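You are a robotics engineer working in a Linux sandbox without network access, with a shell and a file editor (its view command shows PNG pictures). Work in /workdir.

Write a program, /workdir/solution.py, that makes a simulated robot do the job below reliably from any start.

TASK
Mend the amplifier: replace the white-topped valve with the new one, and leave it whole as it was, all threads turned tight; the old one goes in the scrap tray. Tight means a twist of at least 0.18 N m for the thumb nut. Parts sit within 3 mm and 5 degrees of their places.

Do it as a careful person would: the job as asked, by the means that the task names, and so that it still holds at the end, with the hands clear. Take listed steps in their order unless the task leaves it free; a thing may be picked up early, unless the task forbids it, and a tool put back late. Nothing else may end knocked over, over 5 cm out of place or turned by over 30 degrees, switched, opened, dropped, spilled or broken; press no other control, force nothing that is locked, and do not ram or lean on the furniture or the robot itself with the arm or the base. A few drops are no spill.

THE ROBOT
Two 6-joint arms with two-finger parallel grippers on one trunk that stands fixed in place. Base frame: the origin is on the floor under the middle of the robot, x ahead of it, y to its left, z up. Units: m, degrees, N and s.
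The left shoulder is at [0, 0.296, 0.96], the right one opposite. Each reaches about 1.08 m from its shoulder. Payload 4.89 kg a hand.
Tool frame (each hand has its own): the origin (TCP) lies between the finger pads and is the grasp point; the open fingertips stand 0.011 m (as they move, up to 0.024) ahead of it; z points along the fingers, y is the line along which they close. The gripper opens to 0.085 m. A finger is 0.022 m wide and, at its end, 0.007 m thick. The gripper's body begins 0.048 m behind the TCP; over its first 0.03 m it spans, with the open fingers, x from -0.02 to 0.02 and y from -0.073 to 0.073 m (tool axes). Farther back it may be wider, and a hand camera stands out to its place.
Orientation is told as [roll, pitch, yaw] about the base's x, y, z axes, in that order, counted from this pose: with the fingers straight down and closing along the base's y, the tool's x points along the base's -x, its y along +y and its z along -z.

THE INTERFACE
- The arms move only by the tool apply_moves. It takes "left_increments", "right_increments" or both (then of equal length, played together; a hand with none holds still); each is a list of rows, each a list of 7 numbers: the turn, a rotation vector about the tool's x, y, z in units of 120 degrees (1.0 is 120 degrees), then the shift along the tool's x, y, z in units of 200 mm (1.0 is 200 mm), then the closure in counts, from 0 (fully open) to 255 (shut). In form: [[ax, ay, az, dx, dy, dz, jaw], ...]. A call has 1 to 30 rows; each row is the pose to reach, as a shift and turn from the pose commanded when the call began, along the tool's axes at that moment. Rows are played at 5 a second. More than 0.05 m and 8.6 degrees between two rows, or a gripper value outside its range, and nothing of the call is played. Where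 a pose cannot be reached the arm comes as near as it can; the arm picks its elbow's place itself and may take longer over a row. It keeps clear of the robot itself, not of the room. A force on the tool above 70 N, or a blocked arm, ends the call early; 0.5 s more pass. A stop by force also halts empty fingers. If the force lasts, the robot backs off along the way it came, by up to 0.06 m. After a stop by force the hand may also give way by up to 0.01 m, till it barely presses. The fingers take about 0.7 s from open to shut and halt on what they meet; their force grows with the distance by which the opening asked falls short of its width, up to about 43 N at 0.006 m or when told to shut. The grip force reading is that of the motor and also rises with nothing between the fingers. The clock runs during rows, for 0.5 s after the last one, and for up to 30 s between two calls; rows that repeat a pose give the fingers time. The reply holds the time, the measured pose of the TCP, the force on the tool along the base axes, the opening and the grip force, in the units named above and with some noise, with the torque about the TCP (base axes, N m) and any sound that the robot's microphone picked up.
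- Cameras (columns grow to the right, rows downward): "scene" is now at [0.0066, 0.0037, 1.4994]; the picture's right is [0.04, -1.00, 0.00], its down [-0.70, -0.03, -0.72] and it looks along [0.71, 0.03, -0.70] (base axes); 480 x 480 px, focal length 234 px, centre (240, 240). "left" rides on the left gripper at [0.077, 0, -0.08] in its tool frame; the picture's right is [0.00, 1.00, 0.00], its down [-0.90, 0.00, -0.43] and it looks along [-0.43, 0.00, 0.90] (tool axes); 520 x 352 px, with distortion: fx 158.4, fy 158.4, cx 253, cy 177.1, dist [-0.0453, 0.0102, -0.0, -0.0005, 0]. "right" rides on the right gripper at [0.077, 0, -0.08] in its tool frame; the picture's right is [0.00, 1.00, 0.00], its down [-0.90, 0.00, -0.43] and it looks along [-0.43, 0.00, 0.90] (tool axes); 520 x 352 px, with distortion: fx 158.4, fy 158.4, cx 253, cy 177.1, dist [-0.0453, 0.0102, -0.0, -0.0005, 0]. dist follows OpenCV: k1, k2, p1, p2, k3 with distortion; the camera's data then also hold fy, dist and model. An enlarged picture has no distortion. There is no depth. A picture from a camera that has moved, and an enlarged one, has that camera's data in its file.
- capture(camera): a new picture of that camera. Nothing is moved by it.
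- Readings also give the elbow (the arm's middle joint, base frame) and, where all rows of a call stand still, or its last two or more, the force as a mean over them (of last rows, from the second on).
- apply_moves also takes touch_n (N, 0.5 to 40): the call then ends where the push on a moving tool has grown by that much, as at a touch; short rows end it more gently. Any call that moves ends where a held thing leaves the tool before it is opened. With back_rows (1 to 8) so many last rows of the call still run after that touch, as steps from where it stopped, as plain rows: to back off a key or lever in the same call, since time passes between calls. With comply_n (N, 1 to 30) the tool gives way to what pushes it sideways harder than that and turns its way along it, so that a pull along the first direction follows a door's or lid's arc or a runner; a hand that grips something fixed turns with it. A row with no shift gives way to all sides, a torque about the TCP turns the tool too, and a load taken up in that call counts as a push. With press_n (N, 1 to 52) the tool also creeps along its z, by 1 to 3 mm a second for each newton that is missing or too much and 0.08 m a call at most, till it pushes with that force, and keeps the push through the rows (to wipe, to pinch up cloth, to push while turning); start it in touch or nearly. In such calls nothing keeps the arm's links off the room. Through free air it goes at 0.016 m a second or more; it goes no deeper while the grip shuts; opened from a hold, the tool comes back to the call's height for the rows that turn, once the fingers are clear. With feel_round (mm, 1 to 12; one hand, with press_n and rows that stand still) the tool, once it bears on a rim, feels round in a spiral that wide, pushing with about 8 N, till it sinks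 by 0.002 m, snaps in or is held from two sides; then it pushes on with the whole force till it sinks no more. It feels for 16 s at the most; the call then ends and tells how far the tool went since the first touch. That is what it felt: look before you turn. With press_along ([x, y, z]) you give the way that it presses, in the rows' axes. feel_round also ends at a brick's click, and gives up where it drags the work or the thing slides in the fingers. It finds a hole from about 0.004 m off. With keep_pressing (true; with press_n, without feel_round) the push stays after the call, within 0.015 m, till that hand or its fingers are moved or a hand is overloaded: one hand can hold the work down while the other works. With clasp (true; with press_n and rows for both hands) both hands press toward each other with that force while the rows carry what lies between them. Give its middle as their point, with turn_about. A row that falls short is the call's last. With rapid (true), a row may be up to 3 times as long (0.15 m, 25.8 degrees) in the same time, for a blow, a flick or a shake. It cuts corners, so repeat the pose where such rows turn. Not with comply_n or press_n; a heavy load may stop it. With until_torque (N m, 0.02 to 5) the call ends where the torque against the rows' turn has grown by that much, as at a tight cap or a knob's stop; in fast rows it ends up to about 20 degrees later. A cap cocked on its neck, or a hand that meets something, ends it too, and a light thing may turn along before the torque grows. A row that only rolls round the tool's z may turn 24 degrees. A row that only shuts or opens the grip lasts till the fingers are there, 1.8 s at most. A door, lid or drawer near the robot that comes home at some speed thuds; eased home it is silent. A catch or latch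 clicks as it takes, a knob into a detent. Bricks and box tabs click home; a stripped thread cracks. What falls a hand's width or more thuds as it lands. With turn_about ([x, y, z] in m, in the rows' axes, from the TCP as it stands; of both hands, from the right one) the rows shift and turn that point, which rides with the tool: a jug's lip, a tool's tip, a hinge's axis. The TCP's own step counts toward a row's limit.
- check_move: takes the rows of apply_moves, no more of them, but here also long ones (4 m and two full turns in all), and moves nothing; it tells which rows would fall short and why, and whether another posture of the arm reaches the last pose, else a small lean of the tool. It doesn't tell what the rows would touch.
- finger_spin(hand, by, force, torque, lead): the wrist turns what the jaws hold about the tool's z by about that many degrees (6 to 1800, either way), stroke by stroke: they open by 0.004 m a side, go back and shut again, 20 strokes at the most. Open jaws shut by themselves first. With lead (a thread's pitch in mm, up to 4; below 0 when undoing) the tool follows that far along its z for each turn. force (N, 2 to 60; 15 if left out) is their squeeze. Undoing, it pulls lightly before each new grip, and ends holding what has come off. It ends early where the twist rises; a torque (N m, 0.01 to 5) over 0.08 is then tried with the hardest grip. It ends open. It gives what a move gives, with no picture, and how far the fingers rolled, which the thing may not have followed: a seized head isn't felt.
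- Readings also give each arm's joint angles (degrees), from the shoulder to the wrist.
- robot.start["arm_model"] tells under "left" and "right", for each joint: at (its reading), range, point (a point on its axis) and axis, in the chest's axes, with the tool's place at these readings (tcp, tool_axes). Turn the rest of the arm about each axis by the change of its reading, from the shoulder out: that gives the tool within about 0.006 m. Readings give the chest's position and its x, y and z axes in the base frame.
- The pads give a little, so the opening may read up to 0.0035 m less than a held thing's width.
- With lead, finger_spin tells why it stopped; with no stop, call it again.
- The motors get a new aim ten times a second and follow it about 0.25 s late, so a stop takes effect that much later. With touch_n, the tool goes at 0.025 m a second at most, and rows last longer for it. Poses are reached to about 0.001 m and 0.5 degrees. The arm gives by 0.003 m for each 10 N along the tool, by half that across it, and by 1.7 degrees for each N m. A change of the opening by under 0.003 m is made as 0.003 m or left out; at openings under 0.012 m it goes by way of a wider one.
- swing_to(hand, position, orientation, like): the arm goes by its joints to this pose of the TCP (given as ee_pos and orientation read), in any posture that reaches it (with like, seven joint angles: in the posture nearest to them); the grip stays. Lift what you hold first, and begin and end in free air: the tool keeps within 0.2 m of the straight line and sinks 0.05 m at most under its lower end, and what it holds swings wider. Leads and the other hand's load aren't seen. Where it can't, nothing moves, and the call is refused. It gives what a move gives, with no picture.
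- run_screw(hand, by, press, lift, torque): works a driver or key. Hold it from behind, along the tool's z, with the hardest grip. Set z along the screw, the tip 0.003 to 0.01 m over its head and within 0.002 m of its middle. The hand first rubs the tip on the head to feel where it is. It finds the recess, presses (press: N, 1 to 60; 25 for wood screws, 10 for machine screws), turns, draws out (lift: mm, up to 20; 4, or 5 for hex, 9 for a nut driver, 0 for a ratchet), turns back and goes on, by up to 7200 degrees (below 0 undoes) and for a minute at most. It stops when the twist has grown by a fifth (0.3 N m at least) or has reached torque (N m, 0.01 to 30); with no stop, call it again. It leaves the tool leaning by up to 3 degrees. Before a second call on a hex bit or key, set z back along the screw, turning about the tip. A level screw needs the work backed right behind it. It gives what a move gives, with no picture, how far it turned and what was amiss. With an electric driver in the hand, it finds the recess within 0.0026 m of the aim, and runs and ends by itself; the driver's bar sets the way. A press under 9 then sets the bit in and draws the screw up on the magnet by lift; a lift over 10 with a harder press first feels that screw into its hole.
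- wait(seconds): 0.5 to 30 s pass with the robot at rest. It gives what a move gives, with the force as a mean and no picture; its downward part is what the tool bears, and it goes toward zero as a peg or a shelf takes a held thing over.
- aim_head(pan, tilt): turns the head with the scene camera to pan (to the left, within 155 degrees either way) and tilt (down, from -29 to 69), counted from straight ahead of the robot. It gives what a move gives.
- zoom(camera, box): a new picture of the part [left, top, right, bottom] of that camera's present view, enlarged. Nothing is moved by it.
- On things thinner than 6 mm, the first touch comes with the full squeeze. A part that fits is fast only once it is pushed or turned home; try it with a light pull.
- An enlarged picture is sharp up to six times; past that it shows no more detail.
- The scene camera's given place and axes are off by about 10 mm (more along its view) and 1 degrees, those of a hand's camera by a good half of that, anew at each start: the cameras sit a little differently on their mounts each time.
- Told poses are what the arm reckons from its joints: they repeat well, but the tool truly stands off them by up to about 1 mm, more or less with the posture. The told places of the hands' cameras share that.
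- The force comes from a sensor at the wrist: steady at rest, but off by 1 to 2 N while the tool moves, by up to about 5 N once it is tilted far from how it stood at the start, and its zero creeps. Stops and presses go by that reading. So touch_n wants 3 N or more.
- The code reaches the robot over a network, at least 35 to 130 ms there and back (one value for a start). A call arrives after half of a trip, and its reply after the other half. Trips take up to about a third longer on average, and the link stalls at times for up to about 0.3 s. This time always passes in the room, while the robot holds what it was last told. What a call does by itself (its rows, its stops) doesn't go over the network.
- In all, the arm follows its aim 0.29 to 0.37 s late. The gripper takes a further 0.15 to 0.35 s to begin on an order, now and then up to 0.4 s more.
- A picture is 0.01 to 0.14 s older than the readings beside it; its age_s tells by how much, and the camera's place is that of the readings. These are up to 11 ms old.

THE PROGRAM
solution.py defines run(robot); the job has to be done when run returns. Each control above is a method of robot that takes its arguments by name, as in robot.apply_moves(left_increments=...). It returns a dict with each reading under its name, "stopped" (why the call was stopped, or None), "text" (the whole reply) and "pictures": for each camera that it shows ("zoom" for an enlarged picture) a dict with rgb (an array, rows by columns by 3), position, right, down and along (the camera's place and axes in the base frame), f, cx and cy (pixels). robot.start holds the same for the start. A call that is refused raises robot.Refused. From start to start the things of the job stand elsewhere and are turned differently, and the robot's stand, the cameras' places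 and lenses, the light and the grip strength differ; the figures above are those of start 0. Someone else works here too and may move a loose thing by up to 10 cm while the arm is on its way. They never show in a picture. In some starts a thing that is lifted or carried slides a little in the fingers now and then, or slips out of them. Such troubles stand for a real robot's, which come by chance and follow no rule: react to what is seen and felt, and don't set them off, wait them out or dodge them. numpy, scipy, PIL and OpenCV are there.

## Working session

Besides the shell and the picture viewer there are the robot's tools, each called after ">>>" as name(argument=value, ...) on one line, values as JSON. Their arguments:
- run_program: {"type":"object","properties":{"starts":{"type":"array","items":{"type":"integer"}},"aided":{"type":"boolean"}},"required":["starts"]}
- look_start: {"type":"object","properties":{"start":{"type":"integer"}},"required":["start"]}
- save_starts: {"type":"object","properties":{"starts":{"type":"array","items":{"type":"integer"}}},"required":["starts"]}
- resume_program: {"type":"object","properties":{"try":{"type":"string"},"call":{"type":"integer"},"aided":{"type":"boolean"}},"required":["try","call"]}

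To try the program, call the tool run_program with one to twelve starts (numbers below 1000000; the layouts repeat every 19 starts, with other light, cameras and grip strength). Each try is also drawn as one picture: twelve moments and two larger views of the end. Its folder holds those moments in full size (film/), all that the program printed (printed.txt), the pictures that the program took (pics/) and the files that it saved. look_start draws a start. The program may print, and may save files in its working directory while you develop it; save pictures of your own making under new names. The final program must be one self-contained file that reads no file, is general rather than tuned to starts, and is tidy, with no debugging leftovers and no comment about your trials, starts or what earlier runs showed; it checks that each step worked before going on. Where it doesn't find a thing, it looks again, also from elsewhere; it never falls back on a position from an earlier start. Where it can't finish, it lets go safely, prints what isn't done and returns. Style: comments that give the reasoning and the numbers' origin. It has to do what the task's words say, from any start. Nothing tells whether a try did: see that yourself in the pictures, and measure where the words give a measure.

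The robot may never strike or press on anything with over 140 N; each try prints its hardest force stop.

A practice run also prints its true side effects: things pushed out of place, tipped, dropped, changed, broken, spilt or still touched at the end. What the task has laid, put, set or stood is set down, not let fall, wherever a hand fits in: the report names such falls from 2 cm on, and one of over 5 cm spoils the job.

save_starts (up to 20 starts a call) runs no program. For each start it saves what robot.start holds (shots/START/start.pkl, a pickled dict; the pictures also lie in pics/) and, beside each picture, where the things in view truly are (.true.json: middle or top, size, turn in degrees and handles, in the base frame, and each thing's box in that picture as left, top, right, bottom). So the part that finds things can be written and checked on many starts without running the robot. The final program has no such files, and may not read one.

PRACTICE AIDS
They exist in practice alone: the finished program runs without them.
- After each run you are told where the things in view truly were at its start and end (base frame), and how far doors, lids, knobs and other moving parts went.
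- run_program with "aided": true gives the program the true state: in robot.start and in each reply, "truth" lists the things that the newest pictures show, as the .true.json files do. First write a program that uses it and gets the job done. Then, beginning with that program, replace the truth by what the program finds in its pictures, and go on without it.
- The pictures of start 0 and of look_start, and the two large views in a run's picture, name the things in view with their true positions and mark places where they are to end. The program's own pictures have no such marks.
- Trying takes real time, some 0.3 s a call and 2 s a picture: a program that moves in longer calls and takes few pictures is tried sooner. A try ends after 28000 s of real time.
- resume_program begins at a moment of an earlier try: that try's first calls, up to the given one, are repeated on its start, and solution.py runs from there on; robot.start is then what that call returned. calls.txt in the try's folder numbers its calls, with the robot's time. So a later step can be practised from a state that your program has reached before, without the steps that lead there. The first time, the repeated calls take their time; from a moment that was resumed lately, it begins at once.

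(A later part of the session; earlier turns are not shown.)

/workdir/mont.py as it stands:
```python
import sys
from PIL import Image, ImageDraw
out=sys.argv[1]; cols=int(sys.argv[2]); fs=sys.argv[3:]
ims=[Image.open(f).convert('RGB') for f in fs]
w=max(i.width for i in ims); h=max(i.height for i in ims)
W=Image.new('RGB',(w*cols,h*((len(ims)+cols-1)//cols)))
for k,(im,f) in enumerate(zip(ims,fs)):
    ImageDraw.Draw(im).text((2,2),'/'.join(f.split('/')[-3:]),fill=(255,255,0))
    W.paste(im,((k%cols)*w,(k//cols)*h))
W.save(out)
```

View /workdir/v/a.png

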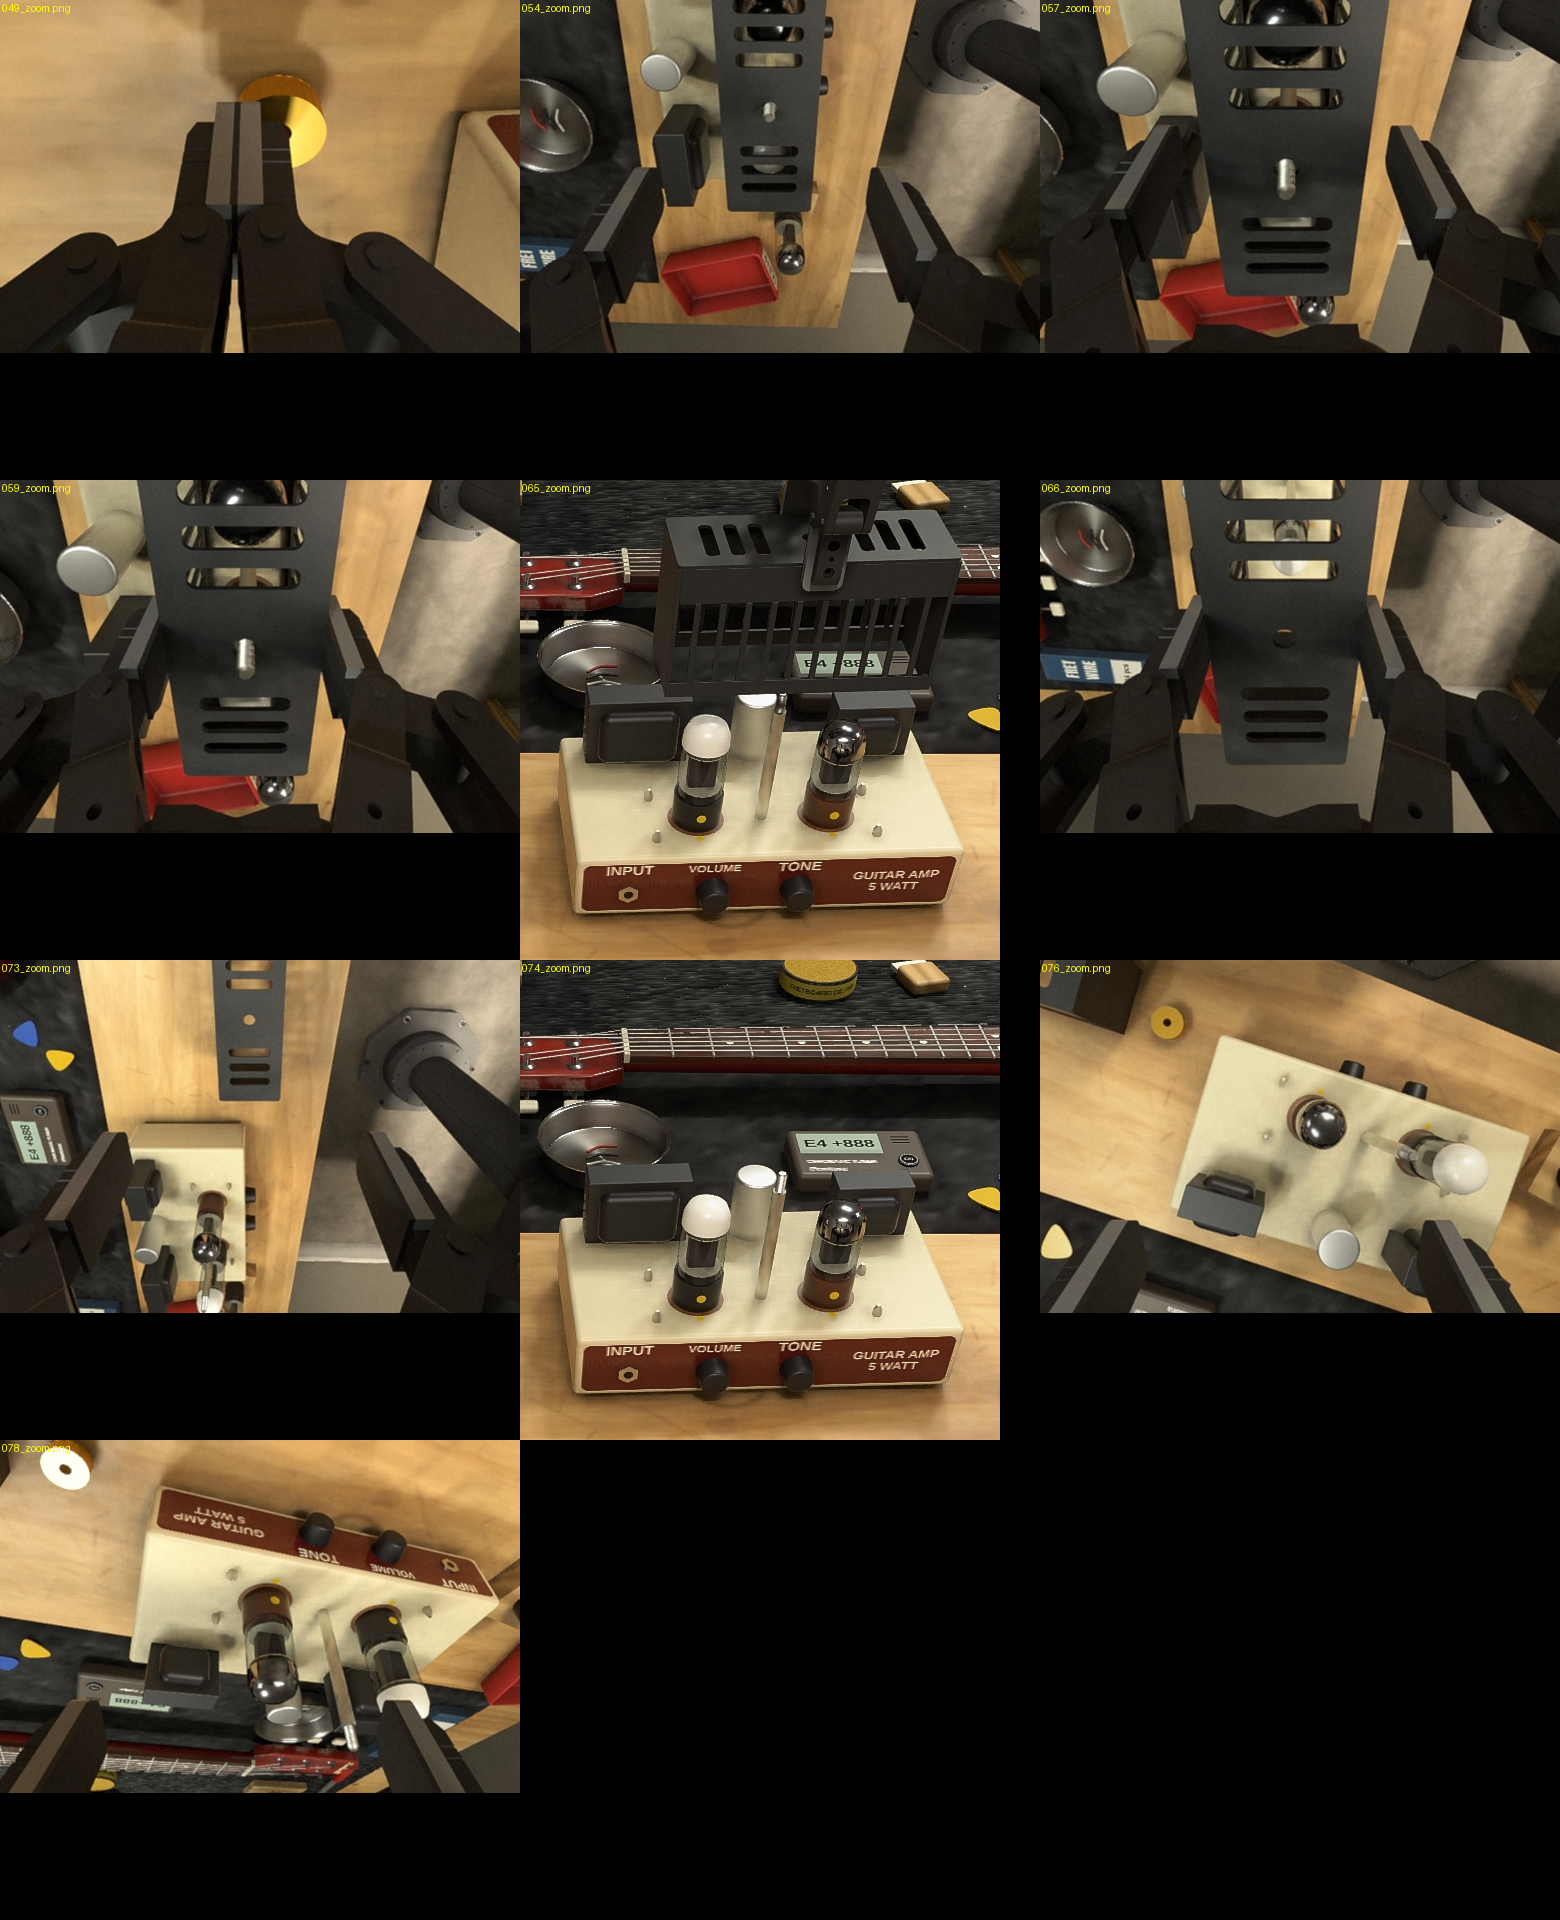

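```bash
cd /workdir; cat runs/005_start0/pics/07[3468]_zoom.json; echo; cat runs/003_start0/pics/011_zoom.json; tail -8 runs/005_start0/calls.txt
```

```text
{"position": [0.7038, -0.5361, 1.1811], "right": [-0.9988, -0.0489, -0.0022], "down": [-0.045, 0.9005, 0.4324], "along": [-0.0192, 0.432, -0.9016], "f": 315.6, "cx": 255.2, "cy": 96.8, "age_s": 0.097}{"position": [0.0065, 0.0037, 1.4994], "right": [0.0396, -0.9992, 0.0], "down": [-0.6982, -0.0277, -0.7154], "along": [0.7149, 0.0283, -0.6987], "f": 1405.7, "cx": -90.0, "cy": 450.0, "age_s": 0.116}{"position": [0.7344, -0.2457, 1.1864], "right": [-0.3467, 0.9363, 0.055], "down": [0.936, 0.3416, 0.0846], "along": [0.0604, 0.0808, -0.9949], "f": 381.9, "cx": 254.4, "cy": 169.2, "age_s": 0.109}{"position": [0.5655, -0.2958, 1.0774], "right": [-0.3444, 0.937, 0.0573], "down": [0.6206, 0.1815, 0.7628], "along": [0.7044, 0.2982, -0.6441], "f": 381.9, "cx": 254.4, "cy": 169.2, "age_s": 0.097}
{"position": [0.7153, -0.1688, 1.2029], "right": [0.0012, 1.0, 0.0017], "down": [0.9878, -0.0014, 0.1553], "along": [0.1553, 0.0015, -0.9878], "f": 318.9, "cx": 255.3, "cy": 202.1, "age_s": 0.091}58 338.4 s apply_moves
59 339.8 s apply_moves
60 339.9 s zoom
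61 339.9 s zoom
62 342.7 s apply_moves
63 342.8 s zoom
64 344.9 s apply_moves
65 344.9 s zoom
```

```bash
cd /workdir; cat > lib1.py <<'EOF'
import numpy as np, cv2, pickle
from scipy.spatial.transform import Rotation as Rot
R0=np.diag([-1.,1,-1])
def rot_of(o): return Rot.from_euler('xyz',o,degrees=True).as_matrix()@R0
def down(yaw,lean=0): return rot_of([0,-lean,yaw])
def rotv(v): return cv2.Rodrigues(np.asarray(v,float))[0]
def logr(R): return Rot.from_matrix(R).as_rotvec()
class Kin:
    def __init__(s,start,h):
        m=start['arm_model'][h]; k=[0,1,3,4,5,6]; s.k=k
        o=np.array(start['chest position']); A=np.array(start['chest axes']).T
        s.at=np.radians(m['at'])[k]; s.lim=np.radians(m['range'])[k]
        s.pt=np.array(m['point'])[k]@A.T+o; ax=np.array(m['axis'])[k]@A.T; s.ax=ax/np.linalg.norm(ax,axis=1)[:,None]
        s.p=np.array(start[h+'_ee_pos']); s.R=rot_of(start[h+'_orientation'])
    def fk(s,q):
        R=np.eye(3); t=np.zeros(3); P=[];A=[]
        for pt,ax,d in zip(s.pt,s.ax,q-s.at):
            P.append(R@pt+t); A.append(R@ax)
            Q=rotv(ax*d); t=t+R@(pt-Q@pt); R=R@Q
        return R@s.p+t,R@s.R,np.array(P),np.array(A)
    def ik(s,p,R,q):
        for _ in range(40):
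            pp,RR,P,A=s.fk(q)
            e=np.r_[p-pp,0.3*cv2.Rodrigues(R@RR.T)[0].ravel()]
            if np.abs(e).max()<3e-4: return q
            J=np.c_[np.cross(A,pp-P),0.3*A].T
            d=np.linalg.solve(J.T@J+1e-4*np.eye(6),J.T@e)
            q=np.clip(q+d*min(1,0.4/np.abs(d).max()),s.lim[:,0],s.lim[:,1])
        return None
class Bot:
    def __init__(s,robot):
        s.r=robot; s.last=robot.start; s.jaw={'left':0,'right':0}
    def pose(s,h): return np.array(s.last[h+'_ee_pos'],float),rot_of(s.last[h+'_orientation'])
    def call(s,name,**k):
        r=getattr(s.r,name)(**k)
        if 'left_ee_pos' in r: s.last=r
        return r
    def move(s,h,p=None,R=None,jaw=None,step=0.04,astep=8,hold=0,**k):
        p0,Ra=s.pose(h)
        p=p0 if p is None else np.array(p,float); R=Ra if R is None else R
        if jaw is not None: s.jaw[h]=jaw
        while True:
            p0,Ra=s.pose(h)
            d=Ra.T@(p-p0); rv=logr(Ra.T@R)
            n=max(1,int(np.ceil(max(np.linalg.norm(d)/step,np.degrees(np.linalg.norm(rv))/astep))))
            m=min(n,30-hold)
            rows=[[*(np.degrees(rv)*i/n/120),*(d*i/n/0.2),s.jaw[h]] for i in range(1,m+1)]
            rows+= [rows[-1]]*hold
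            r=s.call('apply_moves',**{h+'_increments':[[float(x) for x in q] for q in rows]},**k)
            extra=[l for l in r['text'].split('\n') if not l.startswith(('time_s','left','right','chest','head'))]
            if extra: print('  >>',extra)
            if r['stopped'] or m==n: return r
    def rel(s,h,d,n=1,rv=(0,0,0),hold=0,jaw=None,**k):
        if jaw is not None: s.jaw[h]=jaw
        _,Ra=s.pose(h); d=Ra.T@np.array(d,float); rv=Ra.T@np.array(rv,float)
        rows=[[*(rv*i/n/120),*(d*i/n/0.2),s.jaw[h]] for i in range(1,n+1)]
        rows+= [rows[-1]]*hold
        r=s.call('apply_moves',**{h+'_increments':[[float(x) for x in q] for q in rows]},**k)
        extra=[l for l in r['text'].split('\n') if not l.startswith(('time_s','left','right','chest','head'))]
        if extra: print('  >>',extra)
        return r
    def st(s,h,tag=''):
        r=s.last
        print(tag,'t',r['time_s'],h,r[h+'_ee_pos'],r[h+'_orientation'],'F',r[h+'_ft_force'],'T',r[h+'_ft_torque'],'gap',r[h+'_finger_gap'],r[h+'_gripper_force'])
def truth(r): return {t['name']:t for t in r['truth']} 
def show(z,*names):
    T=truth(z)
    for n in names:
        t=T.get(n)
        if t: print('   ',n,t['centre'],t['yaw'],t['tilt'],t['foot_top_z'])
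EOF
cat > reach.py <<'EOF'
from lib1 import *
import json
for s in range(19):
    st=pickle.load(open(f'shots/{s}/start.pkl','rb'))
    T={t['name']:t for t in json.load(open(f'shots/{s}/pics/000_scene.true.json'))['things']}
    out=f'{s:2d} '
    for h in ('left','right'):
        K=Kin(st,h)
        c=np.array(T['thumb nut']['centre']); ay=T['thumb nut']['yaw']+90
        def f(p,R):
            q=K.ik(np.array(p),R,K.at); return ' --' if q is None else '%3d'%np.degrees(q[2])
        out+=h+' nut '+f([c[0],c[1],1.04],down(0))+' cage '+f([c[0],c[1],1.10],down(0))
        w=np.array(T['white-topped valve']['centre']); n=np.array(T['new valve']['centre']); ny=T['new valve']['yaw']+90
        out+=' old '+f([w[0],w[1],1.0],down(0))+f([w[0],w[1],1.03],down(ay-60,35))+f([w[0],w[1],1.03],down(ay,35))+' new '+f([n[0],n[1],0.95],down(0))+f([n[0],n[1],0.93],down(ny-60,35))+f([n[0],n[1],0.93],down(ny,35))+' | '
    print(out)
EOF
python3 reach.py
```

```text
 0 left nut  -- cage  -- old  19 69 61 new  66 94 96 | right nut  66 cage  57 old  67 71 95 new  59 51 86 | 
 1 left nut  39 cage  26 old  54 87 80 new  94121114 | right nut  88 cage  81 old  88 86111 new  62 66 92 | 
 2 left nut  45 cage  33 old  60 92 79 new  56 85 90 | right nut  85 cage  78 old  87 92112 new  18 -- 64 | 
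 3 left nut  53 cage  43 old  60 82 92 new  85111109 | right nut  70 cage  62 old  66 43 83 new  46 44 79 | 
 4 left nut  92 cage  85 old 102125119 new 122146144 | right nut  -- cage  -- old  -- -- 34 new  -- -- 28 | 
 5 left nut  58 cage  49 old  71100 90 new  95111123 | right nut  75 cage  68 old  76 79103 new  61 26 75 | 
 6 left nut  -- cage  -- old  26 73 60 new  55 84 88 | right nut  63 cage  55 old  66 75 95 new  34 19 70 | 
 7 left nut  -- cage  -- old  -- 52 66 new  51 79 87 | right nut  71 cage  63 old  67 48 86 new  -- -- 57 | 
 8 left nut  55 cage  46 old  64 89 93 new  81108107 | right nut  64 cage  56 old  61 45 84 new  34 33 73 | 
 9 left nut  47 cage  37 old  62 94 82 new  92110120 | right nut  67 cage  59 old  69 76 98 new  51 14 72 | 
10 left nut  42 cage  29 old  55 85 84 new  89113116 | right nut  80 cage  73 old  80 73101 new  69 55 90 | 
11 left nut  20 cage  -- old  39 74 75 new  45 84 74 | right nut  65 cage  56 old  63 57 89 new  -- 23 58 | 
12 left nut  78 cage  71 old  89115104 new 108125134 | right nut 108 cage 101 old 109102126 new  83 57 92 | 
13 left nut  38 cage  25 old  55 88 78 new  91109119 | right nut 104 cage  96 old 105105126 new  69 43 83 | 
14 left nut  39 cage  26 old  52 81 83 new  79109101 | right nut  79 cage  71 old  77 67 98 new  34 48 76 | 
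15 left nut  25 cage  -- old  42 75 77 new  65 94 95 | right nut  71 cage  63 old  70 61 93 new  39 34 74 | 
16 left nut  46 cage  35 old  61 92 82 new  68100 90 | right nut  57 cage  48 old  59 66 90 new  -- 29 60 | 
17 left nut  -- cage  -- old  16 67 63 new  40 71 81 | right nut  79 cage  71 old  79 78103 new  50 31 76 | 
18 left nut  57 cage  47 old  71100 81 new 114140130 | right nut 109 cage 101 old 112116134 new  99 93119 | 
```

```bash
cd /workdir; cat > ex4.py <<'EOF'
def run(robot):
    b=Bot(robot); h='left'
    b.move('right',[0.55,-0.5,1.15],down(0))
    w=np.array([0.730,-0.127,0.955]); yaw=3; R=down(yaw,35); z=R[:,2]
    g=w-0.010*z
    b.move(h,g-0.06*z+[0,0,0.1],R,jaw=125)
    b.move(h,g-0.06*z,R); b.st(h,'pre')
    robot.zoom(camera=h,box=[150,110,360,250])
    b.move(h,g,R,step=0.01,touch_n=5); b.st(h,'at')
    for i in range(3):
        b.move(h,g,R); b.st(h,'settle')
    robot.zoom(camera=h,box=[150,140,360,280])
    robot.zoom(camera='scene',box=[240,160,330,250])
    b.move(h,jaw=185,hold=4); b.st(h,'grip')
    robot.zoom(camera=h,box=[150,140,360,280])
    for i in range(12):
        r=b.rel(h,[0,0,0.002],hold=2); b.st(h,'pull')
    z_=robot.zoom(camera=h,box=[150,140,360,280]); show(z_,'white-topped valve','guitar amplifier')
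    b.rel(h,[0,0,0.03],n=3); b.st(h,'up')
    z_=robot.zoom(camera=h,box=[190,130,320,260]); show(z_,'white-topped valve','guitar amplifier')
    z_=robot.zoom(camera=h,box=[210,150,297,208])
    robot.zoom(camera='scene',box=[240,160,320,240])
EOF
cat lib1.py ex4.py > solution.py
```

```text
(no output)
```

>>> resume_program(try="runs/005_start0", call=59, aided=true)

```text
start 0: the program ran to its end; ended at 372 s after 29 calls; force stops 0; side effects: va failed is still touched; picture: runs/006_start0/film.png
truly, at the start (base frame, m): guitar amplifier middle [0.753, -0.169, 0.926], turned -87.0 degrees; valve cage middle [0.732, -0.17, 0.948], turned -87.0 degrees; brown output valve middle [0.734, -0.213, 0.934], turned -87.0 degrees; new valve middle [0.702, 0.025, 0.904], turned -98.0 degrees; thumb nut middle [0.732, -0.17, 0.998], turned -87.0 degrees; white-topped valve middle [0.73, -0.127, 0.937], turned -87.0 degrees; scrap top [0.781, 0.16, 0.854], turned -71.0 degrees
truly, at the end (base frame, m): guitar amplifier middle [0.753, -0.169, 0.926], turned -87.0 degrees; valve cage middle [0.699, -0.46, 0.893], turned -87.0 degrees; brown output valve middle [0.734, -0.213, 0.934], turned -87.0 degrees; new valve middle [0.702, 0.025, 0.904], turned -98.0 degrees; thumb nut middle [0.7, -0.35, 0.857], turned -129.0 degrees; white-topped valve middle [0.73, -0.128, 0.991], turned -87.0 degrees; scrap top [0.781, 0.16, 0.854], turned -71.0 degrees; valve holder middle [0.702, 0.025, 0.861], turned -98.0 degrees; offcut dish middle [0.955, -0.08, 0.871], turned -90.0 degrees; guitar tuner middle [0.95, -0.28, 0.865], turned -90.0 degrees; tuner power key middle [0.936, -0.315, 0.875], slid to -0.0 (shut 0.0, open 0.002); scrap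 tray middle [0.781, 0.16, 0.865], turned -71.0 degrees; guitar pick middle [0.909, -0.376, 0.857], turned -70.0 degrees; guitar pick middle [0.939, -0.406, 0.857], turned -30.0 degrees; fret wire box middle [0.99, 0.13, 0.863], turned -93.0 degrees
truly, parts that move: d string tuning key turns from -3600 (shut) to 1080 (open) degrees: 0 at the start, 0 to 0 on the way, 0 at the end; tuner power key slides from 0 (shut) to 2 (open) mm: -0 at the start, -0 to -0 on the way, -0 at the end; low e string tuning key turns from -3600 (shut) to 1080 (open) degrees: 0 at the start, 0 to 0 on the way, 0 at the end; a string tuning key turns from -3600 (shut) to 1080 (open) degrees: 0 at the start, 0 to 0 on the way, 0 at the end
0127] [0.4, -35.4, 2.8] F [-1.3, -0.6, 0.0] T [0.07, -0.17, 0.07] gap 0.0436 0.2
at t 350.4 left [0.7247, -0.128, 0.9627] [-0.1, -34.7, 3.2] F [-0.6, -0.1, -0.1] T [-0.01, -0.1, 0.03] gap 0.0436 0.0
settle t 351.3 left [0.7246, -0.1269, 0.9636] [-0.2, -35.2, 2.7] F [-0.8, -0.7, 0.2] T [0.07, -0.1, 0.06] gap 0.0436 0.0
settle t 352.2 left [0.7245, -0.1271, 0.9628] [-0.2, -34.7, 3.2] F [-0.7, 0.0, -0.5] T [0.0, -0.14, 0.0] gap 0.0436 0.2
settle t 353.0 left [0.7233, -0.1275, 0.9635] [0.4, -35.2, 2.8] F [-0.8, -0.2, -0.4] T [0.02, -0.14, 0.02] gap 0.0436 0.1
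grip t 355.6 left [0.7234, -0.1274, 0.9636] [0.8, -35.2, 2.7] F [-1.4, 2.5, 0.1] T [0.1, -0.13, 0.02] gap 0.03 36.9
pull t 356.9 left [0.7235, -0.1275, 0.9636] [0.9, -35.1, 2.6] F [-1.5, 2.6, -3.4] T [0.1, -0.17, 0.02] gap 0.03 37.9
pull t 358.2 left [0.7239, -0.1275, 0.9643] [0.9, -34.8, 2.7] F [-2.4, 1.9, -9.6] T [0.15, 0.03, 0.05] gap 0.03 36.4
pull t 359.4 left [0.7241, -0.1275, 0.9653] [1.0, -34.8, 2.6] F [-2.2, 2.4, -9.8] T [0.13, 0.07, 0.03] gap 0.03 36.7
  >> ['heard: pop']
pull t 360.7 left [0.7239, -0.1274, 0.9751] [0.6, -35.2, 2.8] F [-3.5, 2.1, 0.4] T [0.11, 0.09, -0.02] gap 0.03 37.8
pull t 361.9 left [0.7238, -0.1275, 0.9752] [0.7, -35.3, 2.7] F [-1.2, 1.5, 2.0] T [0.15, -0.09, 0.02] gap 0.03 37.3
pull t 363.2 left [0.724, -0.1278, 0.9755] [0.5, -35.2, 2.8] F [-0.3, 0.5, -0.6] T [-0.01, -0.09, -0.01] gap 0.03 37.0
pull t 364.5 left [0.7239, -0.1279, 0.9774] [0.5, -35.2, 2.8] F [-0.9, 0.1, -1.3] T [-0.02, -0.19, -0.01] gap 0.03 37.5
pull t 365.7 left [0.7238, -0.1278, 0.9793] [0.5, -35.2, 2.8] F [-0.8, 0.0, -0.8] T [-0.02, -0.14, 0.0] gap 0.03 37.0
pull t 367.0 left [0.7238, -0.1277, 0.9812] [0.5, -35.2, 2.8] F [-0.5, 0.1, -0.5] T [-0.03, -0.08, -0.02] gap 0.03 37.7
pull t 368.2 left [0.7238, -0.1279, 0.9832] [0.5, -35.2, 2.8] F [-0.7, 0.0, -0.7] T [-0.01, -0.11, -0.02] gap 0.03 36.9
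pull t 369.5 left [0.724, -0.1279, 0.9852] [0.5, -35.2, 2.8] F [-0.6, -0.2, -1.0] T [0.01, -0.14, 0.0] gap 0.03 36.8
pull t 370.8 left [0.7237, -0.128, 0.9869] [0.5, -35.2, 2.8] F [-0.6, -0.3, -1.1] T [0.02, -0.13, 0.02] gap 0.03 37.5
    white-topped valve [0.73, -0.128, 0.961] -87.0 1 [0.914, 1.007]
    guitar amplifier [0.753, -0.169, 0.926] -87.0 0 [0.85, 1.002]
up t 372.1 left [0.7239, -0.1279, 1.0177] [0.5, -35.2, 2.8] F [-0.8, -0.5, -1.6] T [0.05, -0.21, 0.03] gap 0.03 37.5
    white-topped valve [0.73, -0.128, 0.991] -87.0 1 [0.945, 1.038]
    guitar amplifier [0.753, -0.169, 0.926] -87.0 0 [0.85, 1.002]
```

```bash
cd /workdir; cat runs/006*/printed.txt | cut -c1-250; cd runs/006_start0/pics; python3 ../../../mont.py /workdir/v/a.png 3 $(ls *zoom.png | tail -10)
```

```text
pre t 347.3 left [0.6902, -0.1284, 1.0127] [0.4, -35.4, 2.8] F [-1.3, -0.6, 0.0] T [0.07, -0.17, 0.07] gap 0.0436 0.2
at t 350.4 left [0.7247, -0.128, 0.9627] [-0.1, -34.7, 3.2] F [-0.6, -0.1, -0.1] T [-0.01, -0.1, 0.03] gap 0.0436 0.0
settle t 351.3 left [0.7246, -0.1269, 0.9636] [-0.2, -35.2, 2.7] F [-0.8, -0.7, 0.2] T [0.07, -0.1, 0.06] gap 0.0436 0.0
settle t 352.2 left [0.7245, -0.1271, 0.9628] [-0.2, -34.7, 3.2] F [-0.7, 0.0, -0.5] T [0.0, -0.14, 0.0] gap 0.0436 0.2
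settle t 353.0 left [0.7233, -0.1275, 0.9635] [0.4, -35.2, 2.8] F [-0.8, -0.2, -0.4] T [0.02, -0.14, 0.02] gap 0.0436 0.1
grip t 355.6 left [0.7234, -0.1274, 0.9636] [0.8, -35.2, 2.7] F [-1.4, 2.5, 0.1] T [0.1, -0.13, 0.02] gap 0.03 36.9
pull t 356.9 left [0.7235, -0.1275, 0.9636] [0.9, -35.1, 2.6] F [-1.5, 2.6, -3.4] T [0.1, -0.17, 0.02] gap 0.03 37.9
pull t 358.2 left [0.7239, -0.1275, 0.9643] [0.9, -34.8, 2.7] F [-2.4, 1.9, -9.6] T [0.15, 0.03, 0.05] gap 0.03 36.4
pull t 359.4 left [0.7241, -0.1275, 0.9653] [1.0, -34.8, 2.6] F [-2.2, 2.4, -9.8] T [0.13, 0.07, 0.03] gap 0.03 36.7
  >> ['heard: pop']
pull t 360.7 left [0.7239, -0.1274, 0.9751] [0.6, -35.2, 2.8] F [-3.5, 2.1, 0.4] T [0.11, 0.09, -0.02] gap 0.03 37.8
pull t 361.9 left [0.7238, -0.1275, 0.9752] [0.7, -35.3, 2.7] F [-1.2, 1.5, 2.0] T [0.15, -0.09, 0.02] gap 0.03 37.3
pull t 363.2 left [0.724, -0.1278, 0.9755] [0.5, -35.2, 2.8] F [-0.3, 0.5, -0.6] T [-0.01, -0.09, -0.01] gap 0.03 37.0
pull t 364.5 left [0.7239, -0.1279, 0.9774] [0.5, -35.2, 2.8] F [-0.9, 0.1, -1.3] T [-0.02, -0.19, -0.01] gap 0.03 37.5
pull t 365.7 left [0.7238, -0.1278, 0.9793] [0.5, -35.2, 2.8] F [-0.8, 0.0, -0.8] T [-0.02, -0.14, 0.0] gap 0.03 37.0
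pull t 367.0 left [0.7238, -0.1277, 0.9812] [0.5, -35.2, 2.8] F [-0.5, 0.1, -0.5] T [-0.03, -0.08, -0.02] gap 0.03 37.7
pull t 368.2 left [0.7238, -0.1279, 0.9832] [0.5, -35.2, 2.8] F [-0.7, 0.0, -0.7] T [-0.01, -0.11, -0.02] gap 0.03 36.9
pull t 369.5 left [0.724, -0.1279, 0.9852] [0.5, -35.2, 2.8] F [-0.6, -0.2, -1.0] T [0.01, -0.14, 0.0] gap 0.03 36.8
pull t 370.8 left [0.7237, -0.128, 0.9869] [0.5, -35.2, 2.8] F [-0.6, -0.3, -1.1] T [0.02, -0.13, 0.02] gap 0.03 37.5
    white-topped valve [0.73, -0.128, 0.961] -87.0 1 [0.914, 1.007]
    guitar amplifier [0.753, -0.169, 0.926] -87.0 0 [0.85, 1.002]
up t 372.1 left [0.7239, -0.1279, 1.0177] [0.5, -35.2, 2.8] F [-0.8, -0.5, -1.6] T [0.05, -0.21, 0.03] gap 0.03 37.5
    white-topped valve [0.73, -0.128, 0.991] -87.0 1 [0.945, 1.038]
    guitar amplifier [0.753, -0.169, 0.926] -87.0 0 [0.85, 1.002]
```

View /workdir/v/a.png

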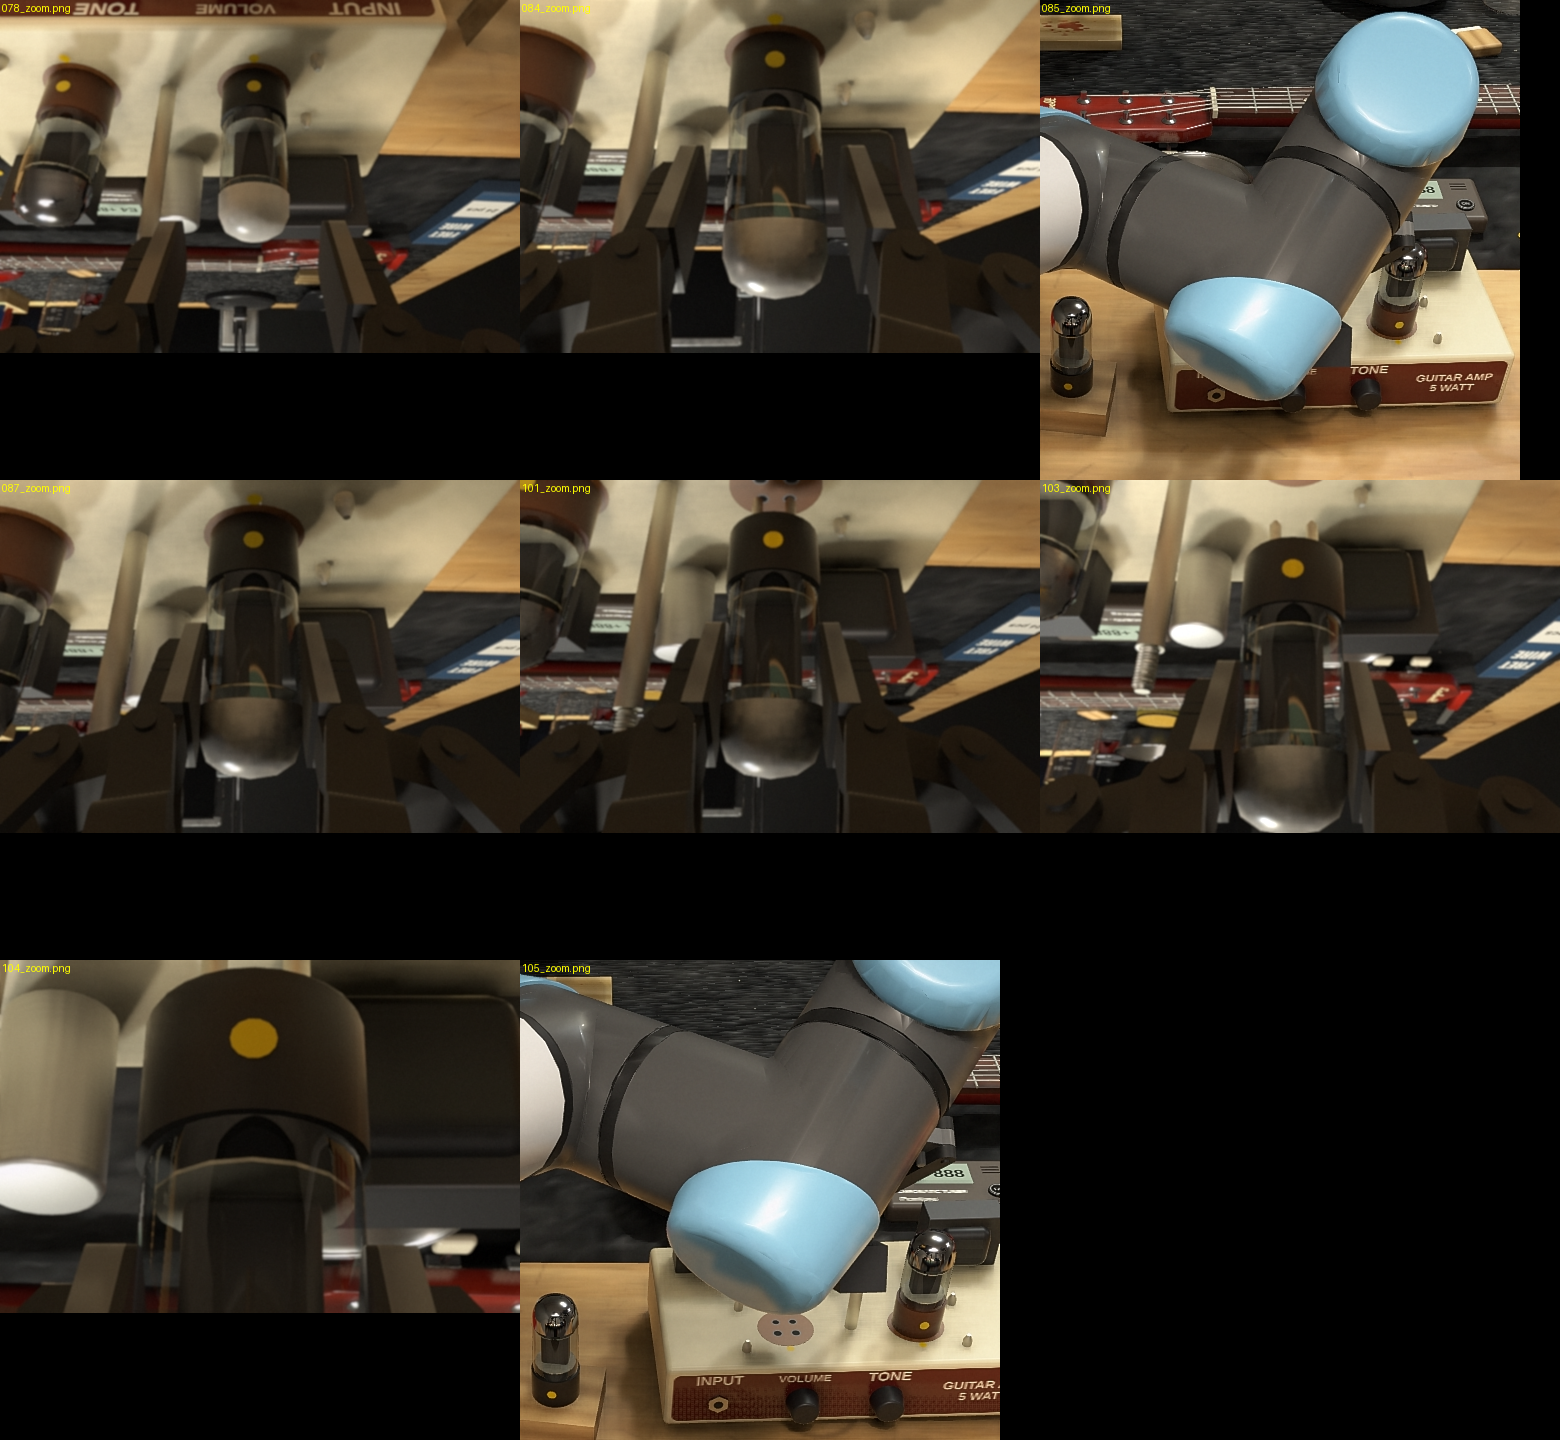

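```bash
cd /workdir; cat > ex5.py <<'EOF'
def run(robot):
    b=Bot(robot); h='left'; b.jaw[h]=185
    R=down(3,35); w=np.array([0.730,-0.1268,0.955])
    for dx,dy,dyaw in ((0,0,0),(0.0015,0,0),(0,0.003,0),(0,0,7),(0,0,14)):
        R=down(3+dyaw,35); g=w-0.010*R[:,2]+[dx,dy,0]
        print('--- offset',dx,dy,dyaw)
        b.move(h,g+[0,0,0.03],R); b.move(h,g+[0,0,0.018],R); b.st(h,'above')
        b.rel(h,[0,0,-0.02],n=15,touch_n=4); b.st(h,'touch')
        b.rel(h,[0,0,-0.012],n=10,touch_n=10); b.st(h,'push')
        r=b.rel(h,[0,0,-0.012],n=10,touch_n=12); b.st(h,'push'); 
        z=robot.zoom(camera=h,box=[190,110,320,200]); show(z,'white-topped valve')
        b.rel(h,[0,0,0.03],n=10); b.st(h,'out')
EOF
cat lib1.py ex5.py > solution.py; tail -3 runs/006_start0/calls.txt
```

```text
86 372.1 s zoom
87 372.2 s zoom
88 372.2 s zoom
```

>>> resume_program(try="runs/006_start0", call=85, aided=true)

```text
start 0: the program ran to its end; ended at 427 s after 35 calls; force stops 0; side effects: va failed is still touched; picture: runs/007_start0/film.png
truly, at the start (base frame, m): guitar amplifier middle [0.753, -0.169, 0.926], turned -87.0 degrees; valve cage middle [0.732, -0.17, 0.948], turned -87.0 degrees; brown output valve middle [0.734, -0.213, 0.934], turned -87.0 degrees; new valve middle [0.702, 0.025, 0.904], turned -98.0 degrees; thumb nut middle [0.732, -0.17, 0.998], turned -87.0 degrees; white-topped valve middle [0.73, -0.127, 0.937], turned -87.0 degrees; scrap top [0.781, 0.16, 0.854], turned -71.0 degrees
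truly, at the end (base frame, m): guitar amplifier middle [0.753, -0.169, 0.926], turned -87.0 degrees; valve cage middle [0.699, -0.46, 0.893], turned -87.0 degrees; brown output valve middle [0.734, -0.213, 0.934], turned -87.0 degrees; new valve middle [0.702, 0.025, 0.904], turned -98.0 degrees; thumb nut middle [0.7, -0.35, 0.857], turned -129.0 degrees; white-topped valve middle [0.731, -0.127, 0.982], turned -81.0 degrees; scrap top [0.781, 0.16, 0.854], turned -71.0 degrees; valve holder middle [0.702, 0.025, 0.861], turned -98.0 degrees; offcut dish middle [0.955, -0.08, 0.871], turned -90.0 degrees; guitar tuner middle [0.95, -0.28, 0.865], turned -90.0 degrees; scrap tray middle [0.781, 0.16, 0.865], turned -71.0 degrees; guitar pick middle [0.909, -0.376, 0.857], turned -70.0 degrees; guitar pick middle [0.939, -0.406, 0.857], turned -30.0 degrees; fret wire box middle [0.99, 0.13, 0.863], turned -93.0 degrees
truly, parts that move: tuner power key slides from 0 (shut) to 2 (open) mm: -0 at the start, -0 to -0 on the way, -0 at the end; d string tuning key turns from -3600 (shut) to 1080 (open) degrees: 0 at the start, 0 to 0 on the way, 0 at the end
7243, -0.1237, 0.9814] [-0.4, -35.1, 3.4] F [-0.6, -0.2, -1.2] T [0.02, -0.15, 0.0] gap 0.03 37.3
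--- offset 0 0 7
above t 408.0 left [0.7238, -0.1279, 0.9812] [-0.2, -35.0, 10.2] F [-0.9, -0.2, -0.5] T [0.0, -0.14, 0.01] gap 0.03 37.3
  >> ["stopped in row 7 (left hand): the force on the tool changed by as much as was asked; the commanded pose now lies on the row's line, as far along as the tool got"]
touch t 409.9 left [0.7243, -0.1273, 0.9759] [-0.2, -35.0, 10.2] F [-0.8, 1.0, 0.2] T [0.02, -0.12, -0.01] gap 0.03 37.5
  >> ["stopped in row 7 (left hand): the force on the tool changed by as much as was asked; the commanded pose now lies on the row's line, as far along as the tool got"]
push t 411.9 left [0.7242, -0.1272, 0.9758] [-0.2, -35.1, 10.2] F [-0.2, 1.2, 1.1] T [0.04, -0.13, -0.03] gap 0.03 37.2
  >> ["stopped in row 8 (left hand): the force on the tool changed by as much as was asked; the commanded pose now lies on the row's line, as far along as the tool got"]
push t 414.0 left [0.7242, -0.1272, 0.9757] [-0.2, -35.1, 10.1] F [-0.2, 0.9, 1.6] T [0.06, -0.16, -0.04] gap 0.03 36.9
    white-topped valve [0.731, -0.127, 0.95] -80.0 1 [0.903, 0.996]
out t 416.7 left [0.7251, -0.1275, 1.0061] [-0.2, -35.1, 10.1] F [-0.8, -0.1, -1.0] T [0.0, -0.16, -0.01] gap 0.03 37.1
--- offset 0 0 14
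above t 418.5 left [0.7249, -0.1283, 0.9819] [-0.3, -35.1, 17.4] F [-0.9, 0.1, -1.0] T [-0.01, -0.16, -0.01] gap 0.03 36.6
  >> ["stopped in row 3 (left hand): the force on the tool changed by as much as was asked; the commanded pose now lies on the row's line, as far along as the tool got"]
touch t 419.7 left [0.7244, -0.1285, 0.9805] [-0.3, -35.0, 17.2] F [-2.1, 0.6, -0.3] T [0.02, -0.17, -0.02] gap 0.03 36.8
  >> ["stopped in row 9 (left hand): the force on the tool changed by as much as was asked; the commanded pose now lies on the row's line, as far along as the tool got"]
push t 422.0 left [0.7243, -0.1285, 0.9794] [-0.9, -35.0, 17.2] F [-1.3, -0.8, -0.6] T [0.04, -0.17, 0.02] gap 0.03 37.6
  >> ["stopped in row 9 (left hand): the force on the tool changed by as much as was asked; the commanded pose now lies on the row's line, as far along as the tool got"]
push t 424.3 left [0.7243, -0.1284, 0.9793] [-1.2, -35.3, 17.5] F [-4.5, -1.1, 0.4] T [-0.05, -0.26, -0.17] gap 0.03 36.8
    white-topped valve [0.731, -0.128, 0.953] -74.0 1 [0.907, 1.0]
out t 427.0 left [0.7258, -0.1279, 1.0088] [-0.2, -34.9, 17.1] F [-0.6, -0.4, -1.3] T [0.05, -0.15, 0.02] gap 0.0296 36.0
```

```bash
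cd /workdir; cat runs/007*/printed.txt | cut -c1-150; cd runs/007_start0/pics; python3 ../../../mont.py /workdir/v/a.png 3 $(ls *zoom.png | tail -10)
```

```text
--- offset 0 0 0
above t 373.8 left [0.7238, -0.1261, 0.9815] [-0.1, -34.7, 2.7] F [-0.8, 0.1, -0.3] T [-0.03, -0.1, 0.01] gap 0.03 36.7
  >> ["stopped in row 9 (left hand): the force on the tool changed by as much as was asked; the commanded pose now lies on the row's line, as far alon
touch t 376.1 left [0.724, -0.1262, 0.9753] [-0.2, -34.9, 2.8] F [-0.4, 0.1, 0.7] T [-0.01, -0.11, 0.06] gap 0.03 37.3
  >> ["stopped in row 9 (left hand): the force on the tool changed by as much as was asked; the commanded pose now lies on the row's line, as far alon
push t 378.4 left [0.7238, -0.1262, 0.97] [-0.2, -35.1, 3.1] F [-0.4, 0.2, 0.3] T [-0.02, -0.08, 0.1] gap 0.03 36.9
  >> ["stopped in row 9 (left hand): the force on the tool changed by as much as was asked; the commanded pose now lies on the row's line, as far alon
push t 380.8 left [0.7239, -0.126, 0.9684] [-0.2, -35.0, 3.1] F [-1.6, -0.4, 0.5] T [-0.03, -0.11, 0.12] gap 0.03 37.0
    white-topped valve [0.73, -0.127, 0.942] -87.0 1 [0.896, 0.988]
out t 383.5 left [0.7243, -0.1263, 0.9983] [-0.2, -35.1, 2.9] F [-0.8, -0.2, -0.8] T [0.0, -0.13, 0.01] gap 0.03 36.9
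--- offset 0.0015 0 0
above t 385.2 left [0.7262, -0.1272, 0.9813] [0.4, -35.2, 3.1] F [-0.6, 0.1, -0.5] T [-0.01, -0.1, 0.01] gap 0.03 37.1
  >> ["stopped in row 6 (left hand): the force on the tool changed by as much as was asked; the commanded pose now lies on the row's line, as far alon
touch t 387.0 left [0.7262, -0.1271, 0.9775] [0.4, -35.1, 3.1] F [-0.7, 0.2, 0.6] T [-0.05, -0.12, -0.01] gap 0.03 37.1
  >> ["stopped in row 7 (left hand): the force on the tool changed by as much as was asked; the commanded pose now lies on the row's line, as far alon
push t 389.0 left [0.7253, -0.1269, 0.9769] [0.4, -35.1, 3.1] F [-1.5, 0.1, 0.6] T [-0.02, 0.0, 0.0] gap 0.03 37.4
push t 391.7 left [0.725, -0.1268, 0.9694] [0.4, -35.1, 3.1] F [-4.1, 0.8, 6.8] T [0.07, 0.08, -0.01] gap 0.03 37.2
    white-topped valve [0.731, -0.127, 0.943] -87.0 2 [0.897, 0.99]
out t 394.4 left [0.7259, -0.1271, 0.9951] [0.3, -35.3, 3.1] F [-1.1, 0.2, -0.9] T [-0.05, -0.19, -0.01] gap 0.03 36.7
--- offset 0 0.003 0
above t 396.1 left [0.7236, -0.1242, 0.9815] [-0.4, -35.2, 3.6] F [-0.8, 0.0, -0.7] T [-0.01, -0.12, 0.03] gap 0.03 37.6
  >> ["stopped in row 8 (left hand): the force on the tool changed by as much as was asked; the commanded pose now lies on the row's line, as far alon
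touch t 398.2 left [0.7242, -0.1248, 0.9758] [-0.7, -35.1, 3.5] F [-0.8, -1.6, 0.1] T [-0.15, -0.12, -0.02] gap 0.03 36.9
push t 400.9 left [0.7239, -0.1252, 0.969] [-1.1, -35.6, 3.8] F [-0.1, -2.7, 8.4] T [-0.23, -0.24, -0.03] gap 0.03 37.0
  >> ['heard: snap']
push t 403.6 left [0.7231, -0.1256, 0.9632] [-0.9, -36.1, 3.8] F [-0.9, -2.5, 19.7] T [0.02, -0.39, 0.02] gap 0.03 37.2
    white-topped valve [0.73, -0.126, 0.937] -87.0 1 [0.891, 0.983]
  >> ['heard: pop']
out t 406.3 left [0.7243, -0.1237, 0.9814] [-0.4, -35.1, 3.4] F [-0.6, -0.2, -1.2] T [0.02, -0.15, 0.0] gap 0.03 37.3
--- offset 0 0 7
above t 408.0 left [0.7238, -0.1279, 0.9812] [-0.2, -35.0, 10.2] F [-0.9, -0.2, -0.5] T [0.0, -0.14, 0.01] gap 0.03 37.3
  >> ["stopped in row 7 (left hand): the force on the tool changed by as much as was asked; the commanded pose now lies on the row's line, as far alon
touch t 409.9 left [0.7243, -0.1273, 0.9759] [-0.2, -35.0, 10.2] F [-0.8, 1.0, 0.2] T [0.02, -0.12, -0.01] gap 0.03 37.5
  >> ["stopped in row 7 (left hand): the force on the tool changed by as much as was asked; the commanded pose now lies on the row's line, as far alon
push t 411.9 left [0.7242, -0.1272, 0.9758] [-0.2, -35.1, 10.2] F [-0.2, 1.2, 1.1] T [0.04, -0.13, -0.03] gap 0.03 37.2
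  >> ["stopped in row 8 (left hand): the force on the tool changed by as much as was asked; the commanded pose now lies on the row's line, as far alon
push t 414.0 left [0.7242, -0.1272, 0.9757] [-0.2, -35.1, 10.1] F [-0.2, 0.9, 1.6] T [0.06, -0.16, -0.04] gap 0.03 36.9
    white-topped valve [0.731, -0.127, 0.95] -80.0 1 [0.903, 0.996]
out t 416.7 left [0.7251, -0.1275, 1.0061] [-0.2, -35.1, 10.1] F [-0.8, -0.1, -1.0] T [0.0, -0.16, -0.01] gap 0.03 37.1
--- offset 0 0 14
above t 418.5 left [0.7249, -0.1283, 0.9819] [-0.3, -35.1, 17.4] F [-0.9, 0.1, -1.0] T [-0.01, -0.16, -0.01] gap 0.03 36.6
  >> ["stopped in row 3 (left hand): the force on the tool changed by as much as was asked; the commanded pose now lies on the row's line, as far alon
touch t 419.7 left [0.7244, -0.1285, 0.9805] [-0.3, -35.0, 17.2] F [-2.1, 0.6, -0.3] T [0.02, -0.17, -0.02] gap 0.03 36.8
  >> ["stopped in row 9 (left hand): the force on the tool changed by as much as was asked; the commanded pose now lies on the row's line, as far alon
push t 422.0 left [0.7243, -0.1285, 0.9794] [-0.9, -35.0, 17.2] F [-1.3, -0.8, -0.6] T [0.04, -0.17, 0.02] gap 0.03 37.6
  >> ["stopped in row 9 (left hand): the force on the tool changed by as much as was asked; the commanded pose now lies on the row's line, as far alon
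push t 424.3 left [0.7243, -0.1284, 0.9793] [-1.2, -35.3, 17.5] F [-4.5, -1.1, 0.4] T [-0.05, -0.26, -0.17] gap 0.03 36.8
    white-topped valve [0.731, -0.128, 0.953] -74.0 1 [0.907, 1.0]
out t 427.0 left [0.7258, -0.1279, 1.0088] [-0.2, -34.9, 17.1] F [-0.6, -0.4, -1.3] T [0.05, -0.15, 0.02] gap 0.0296 36.0
```

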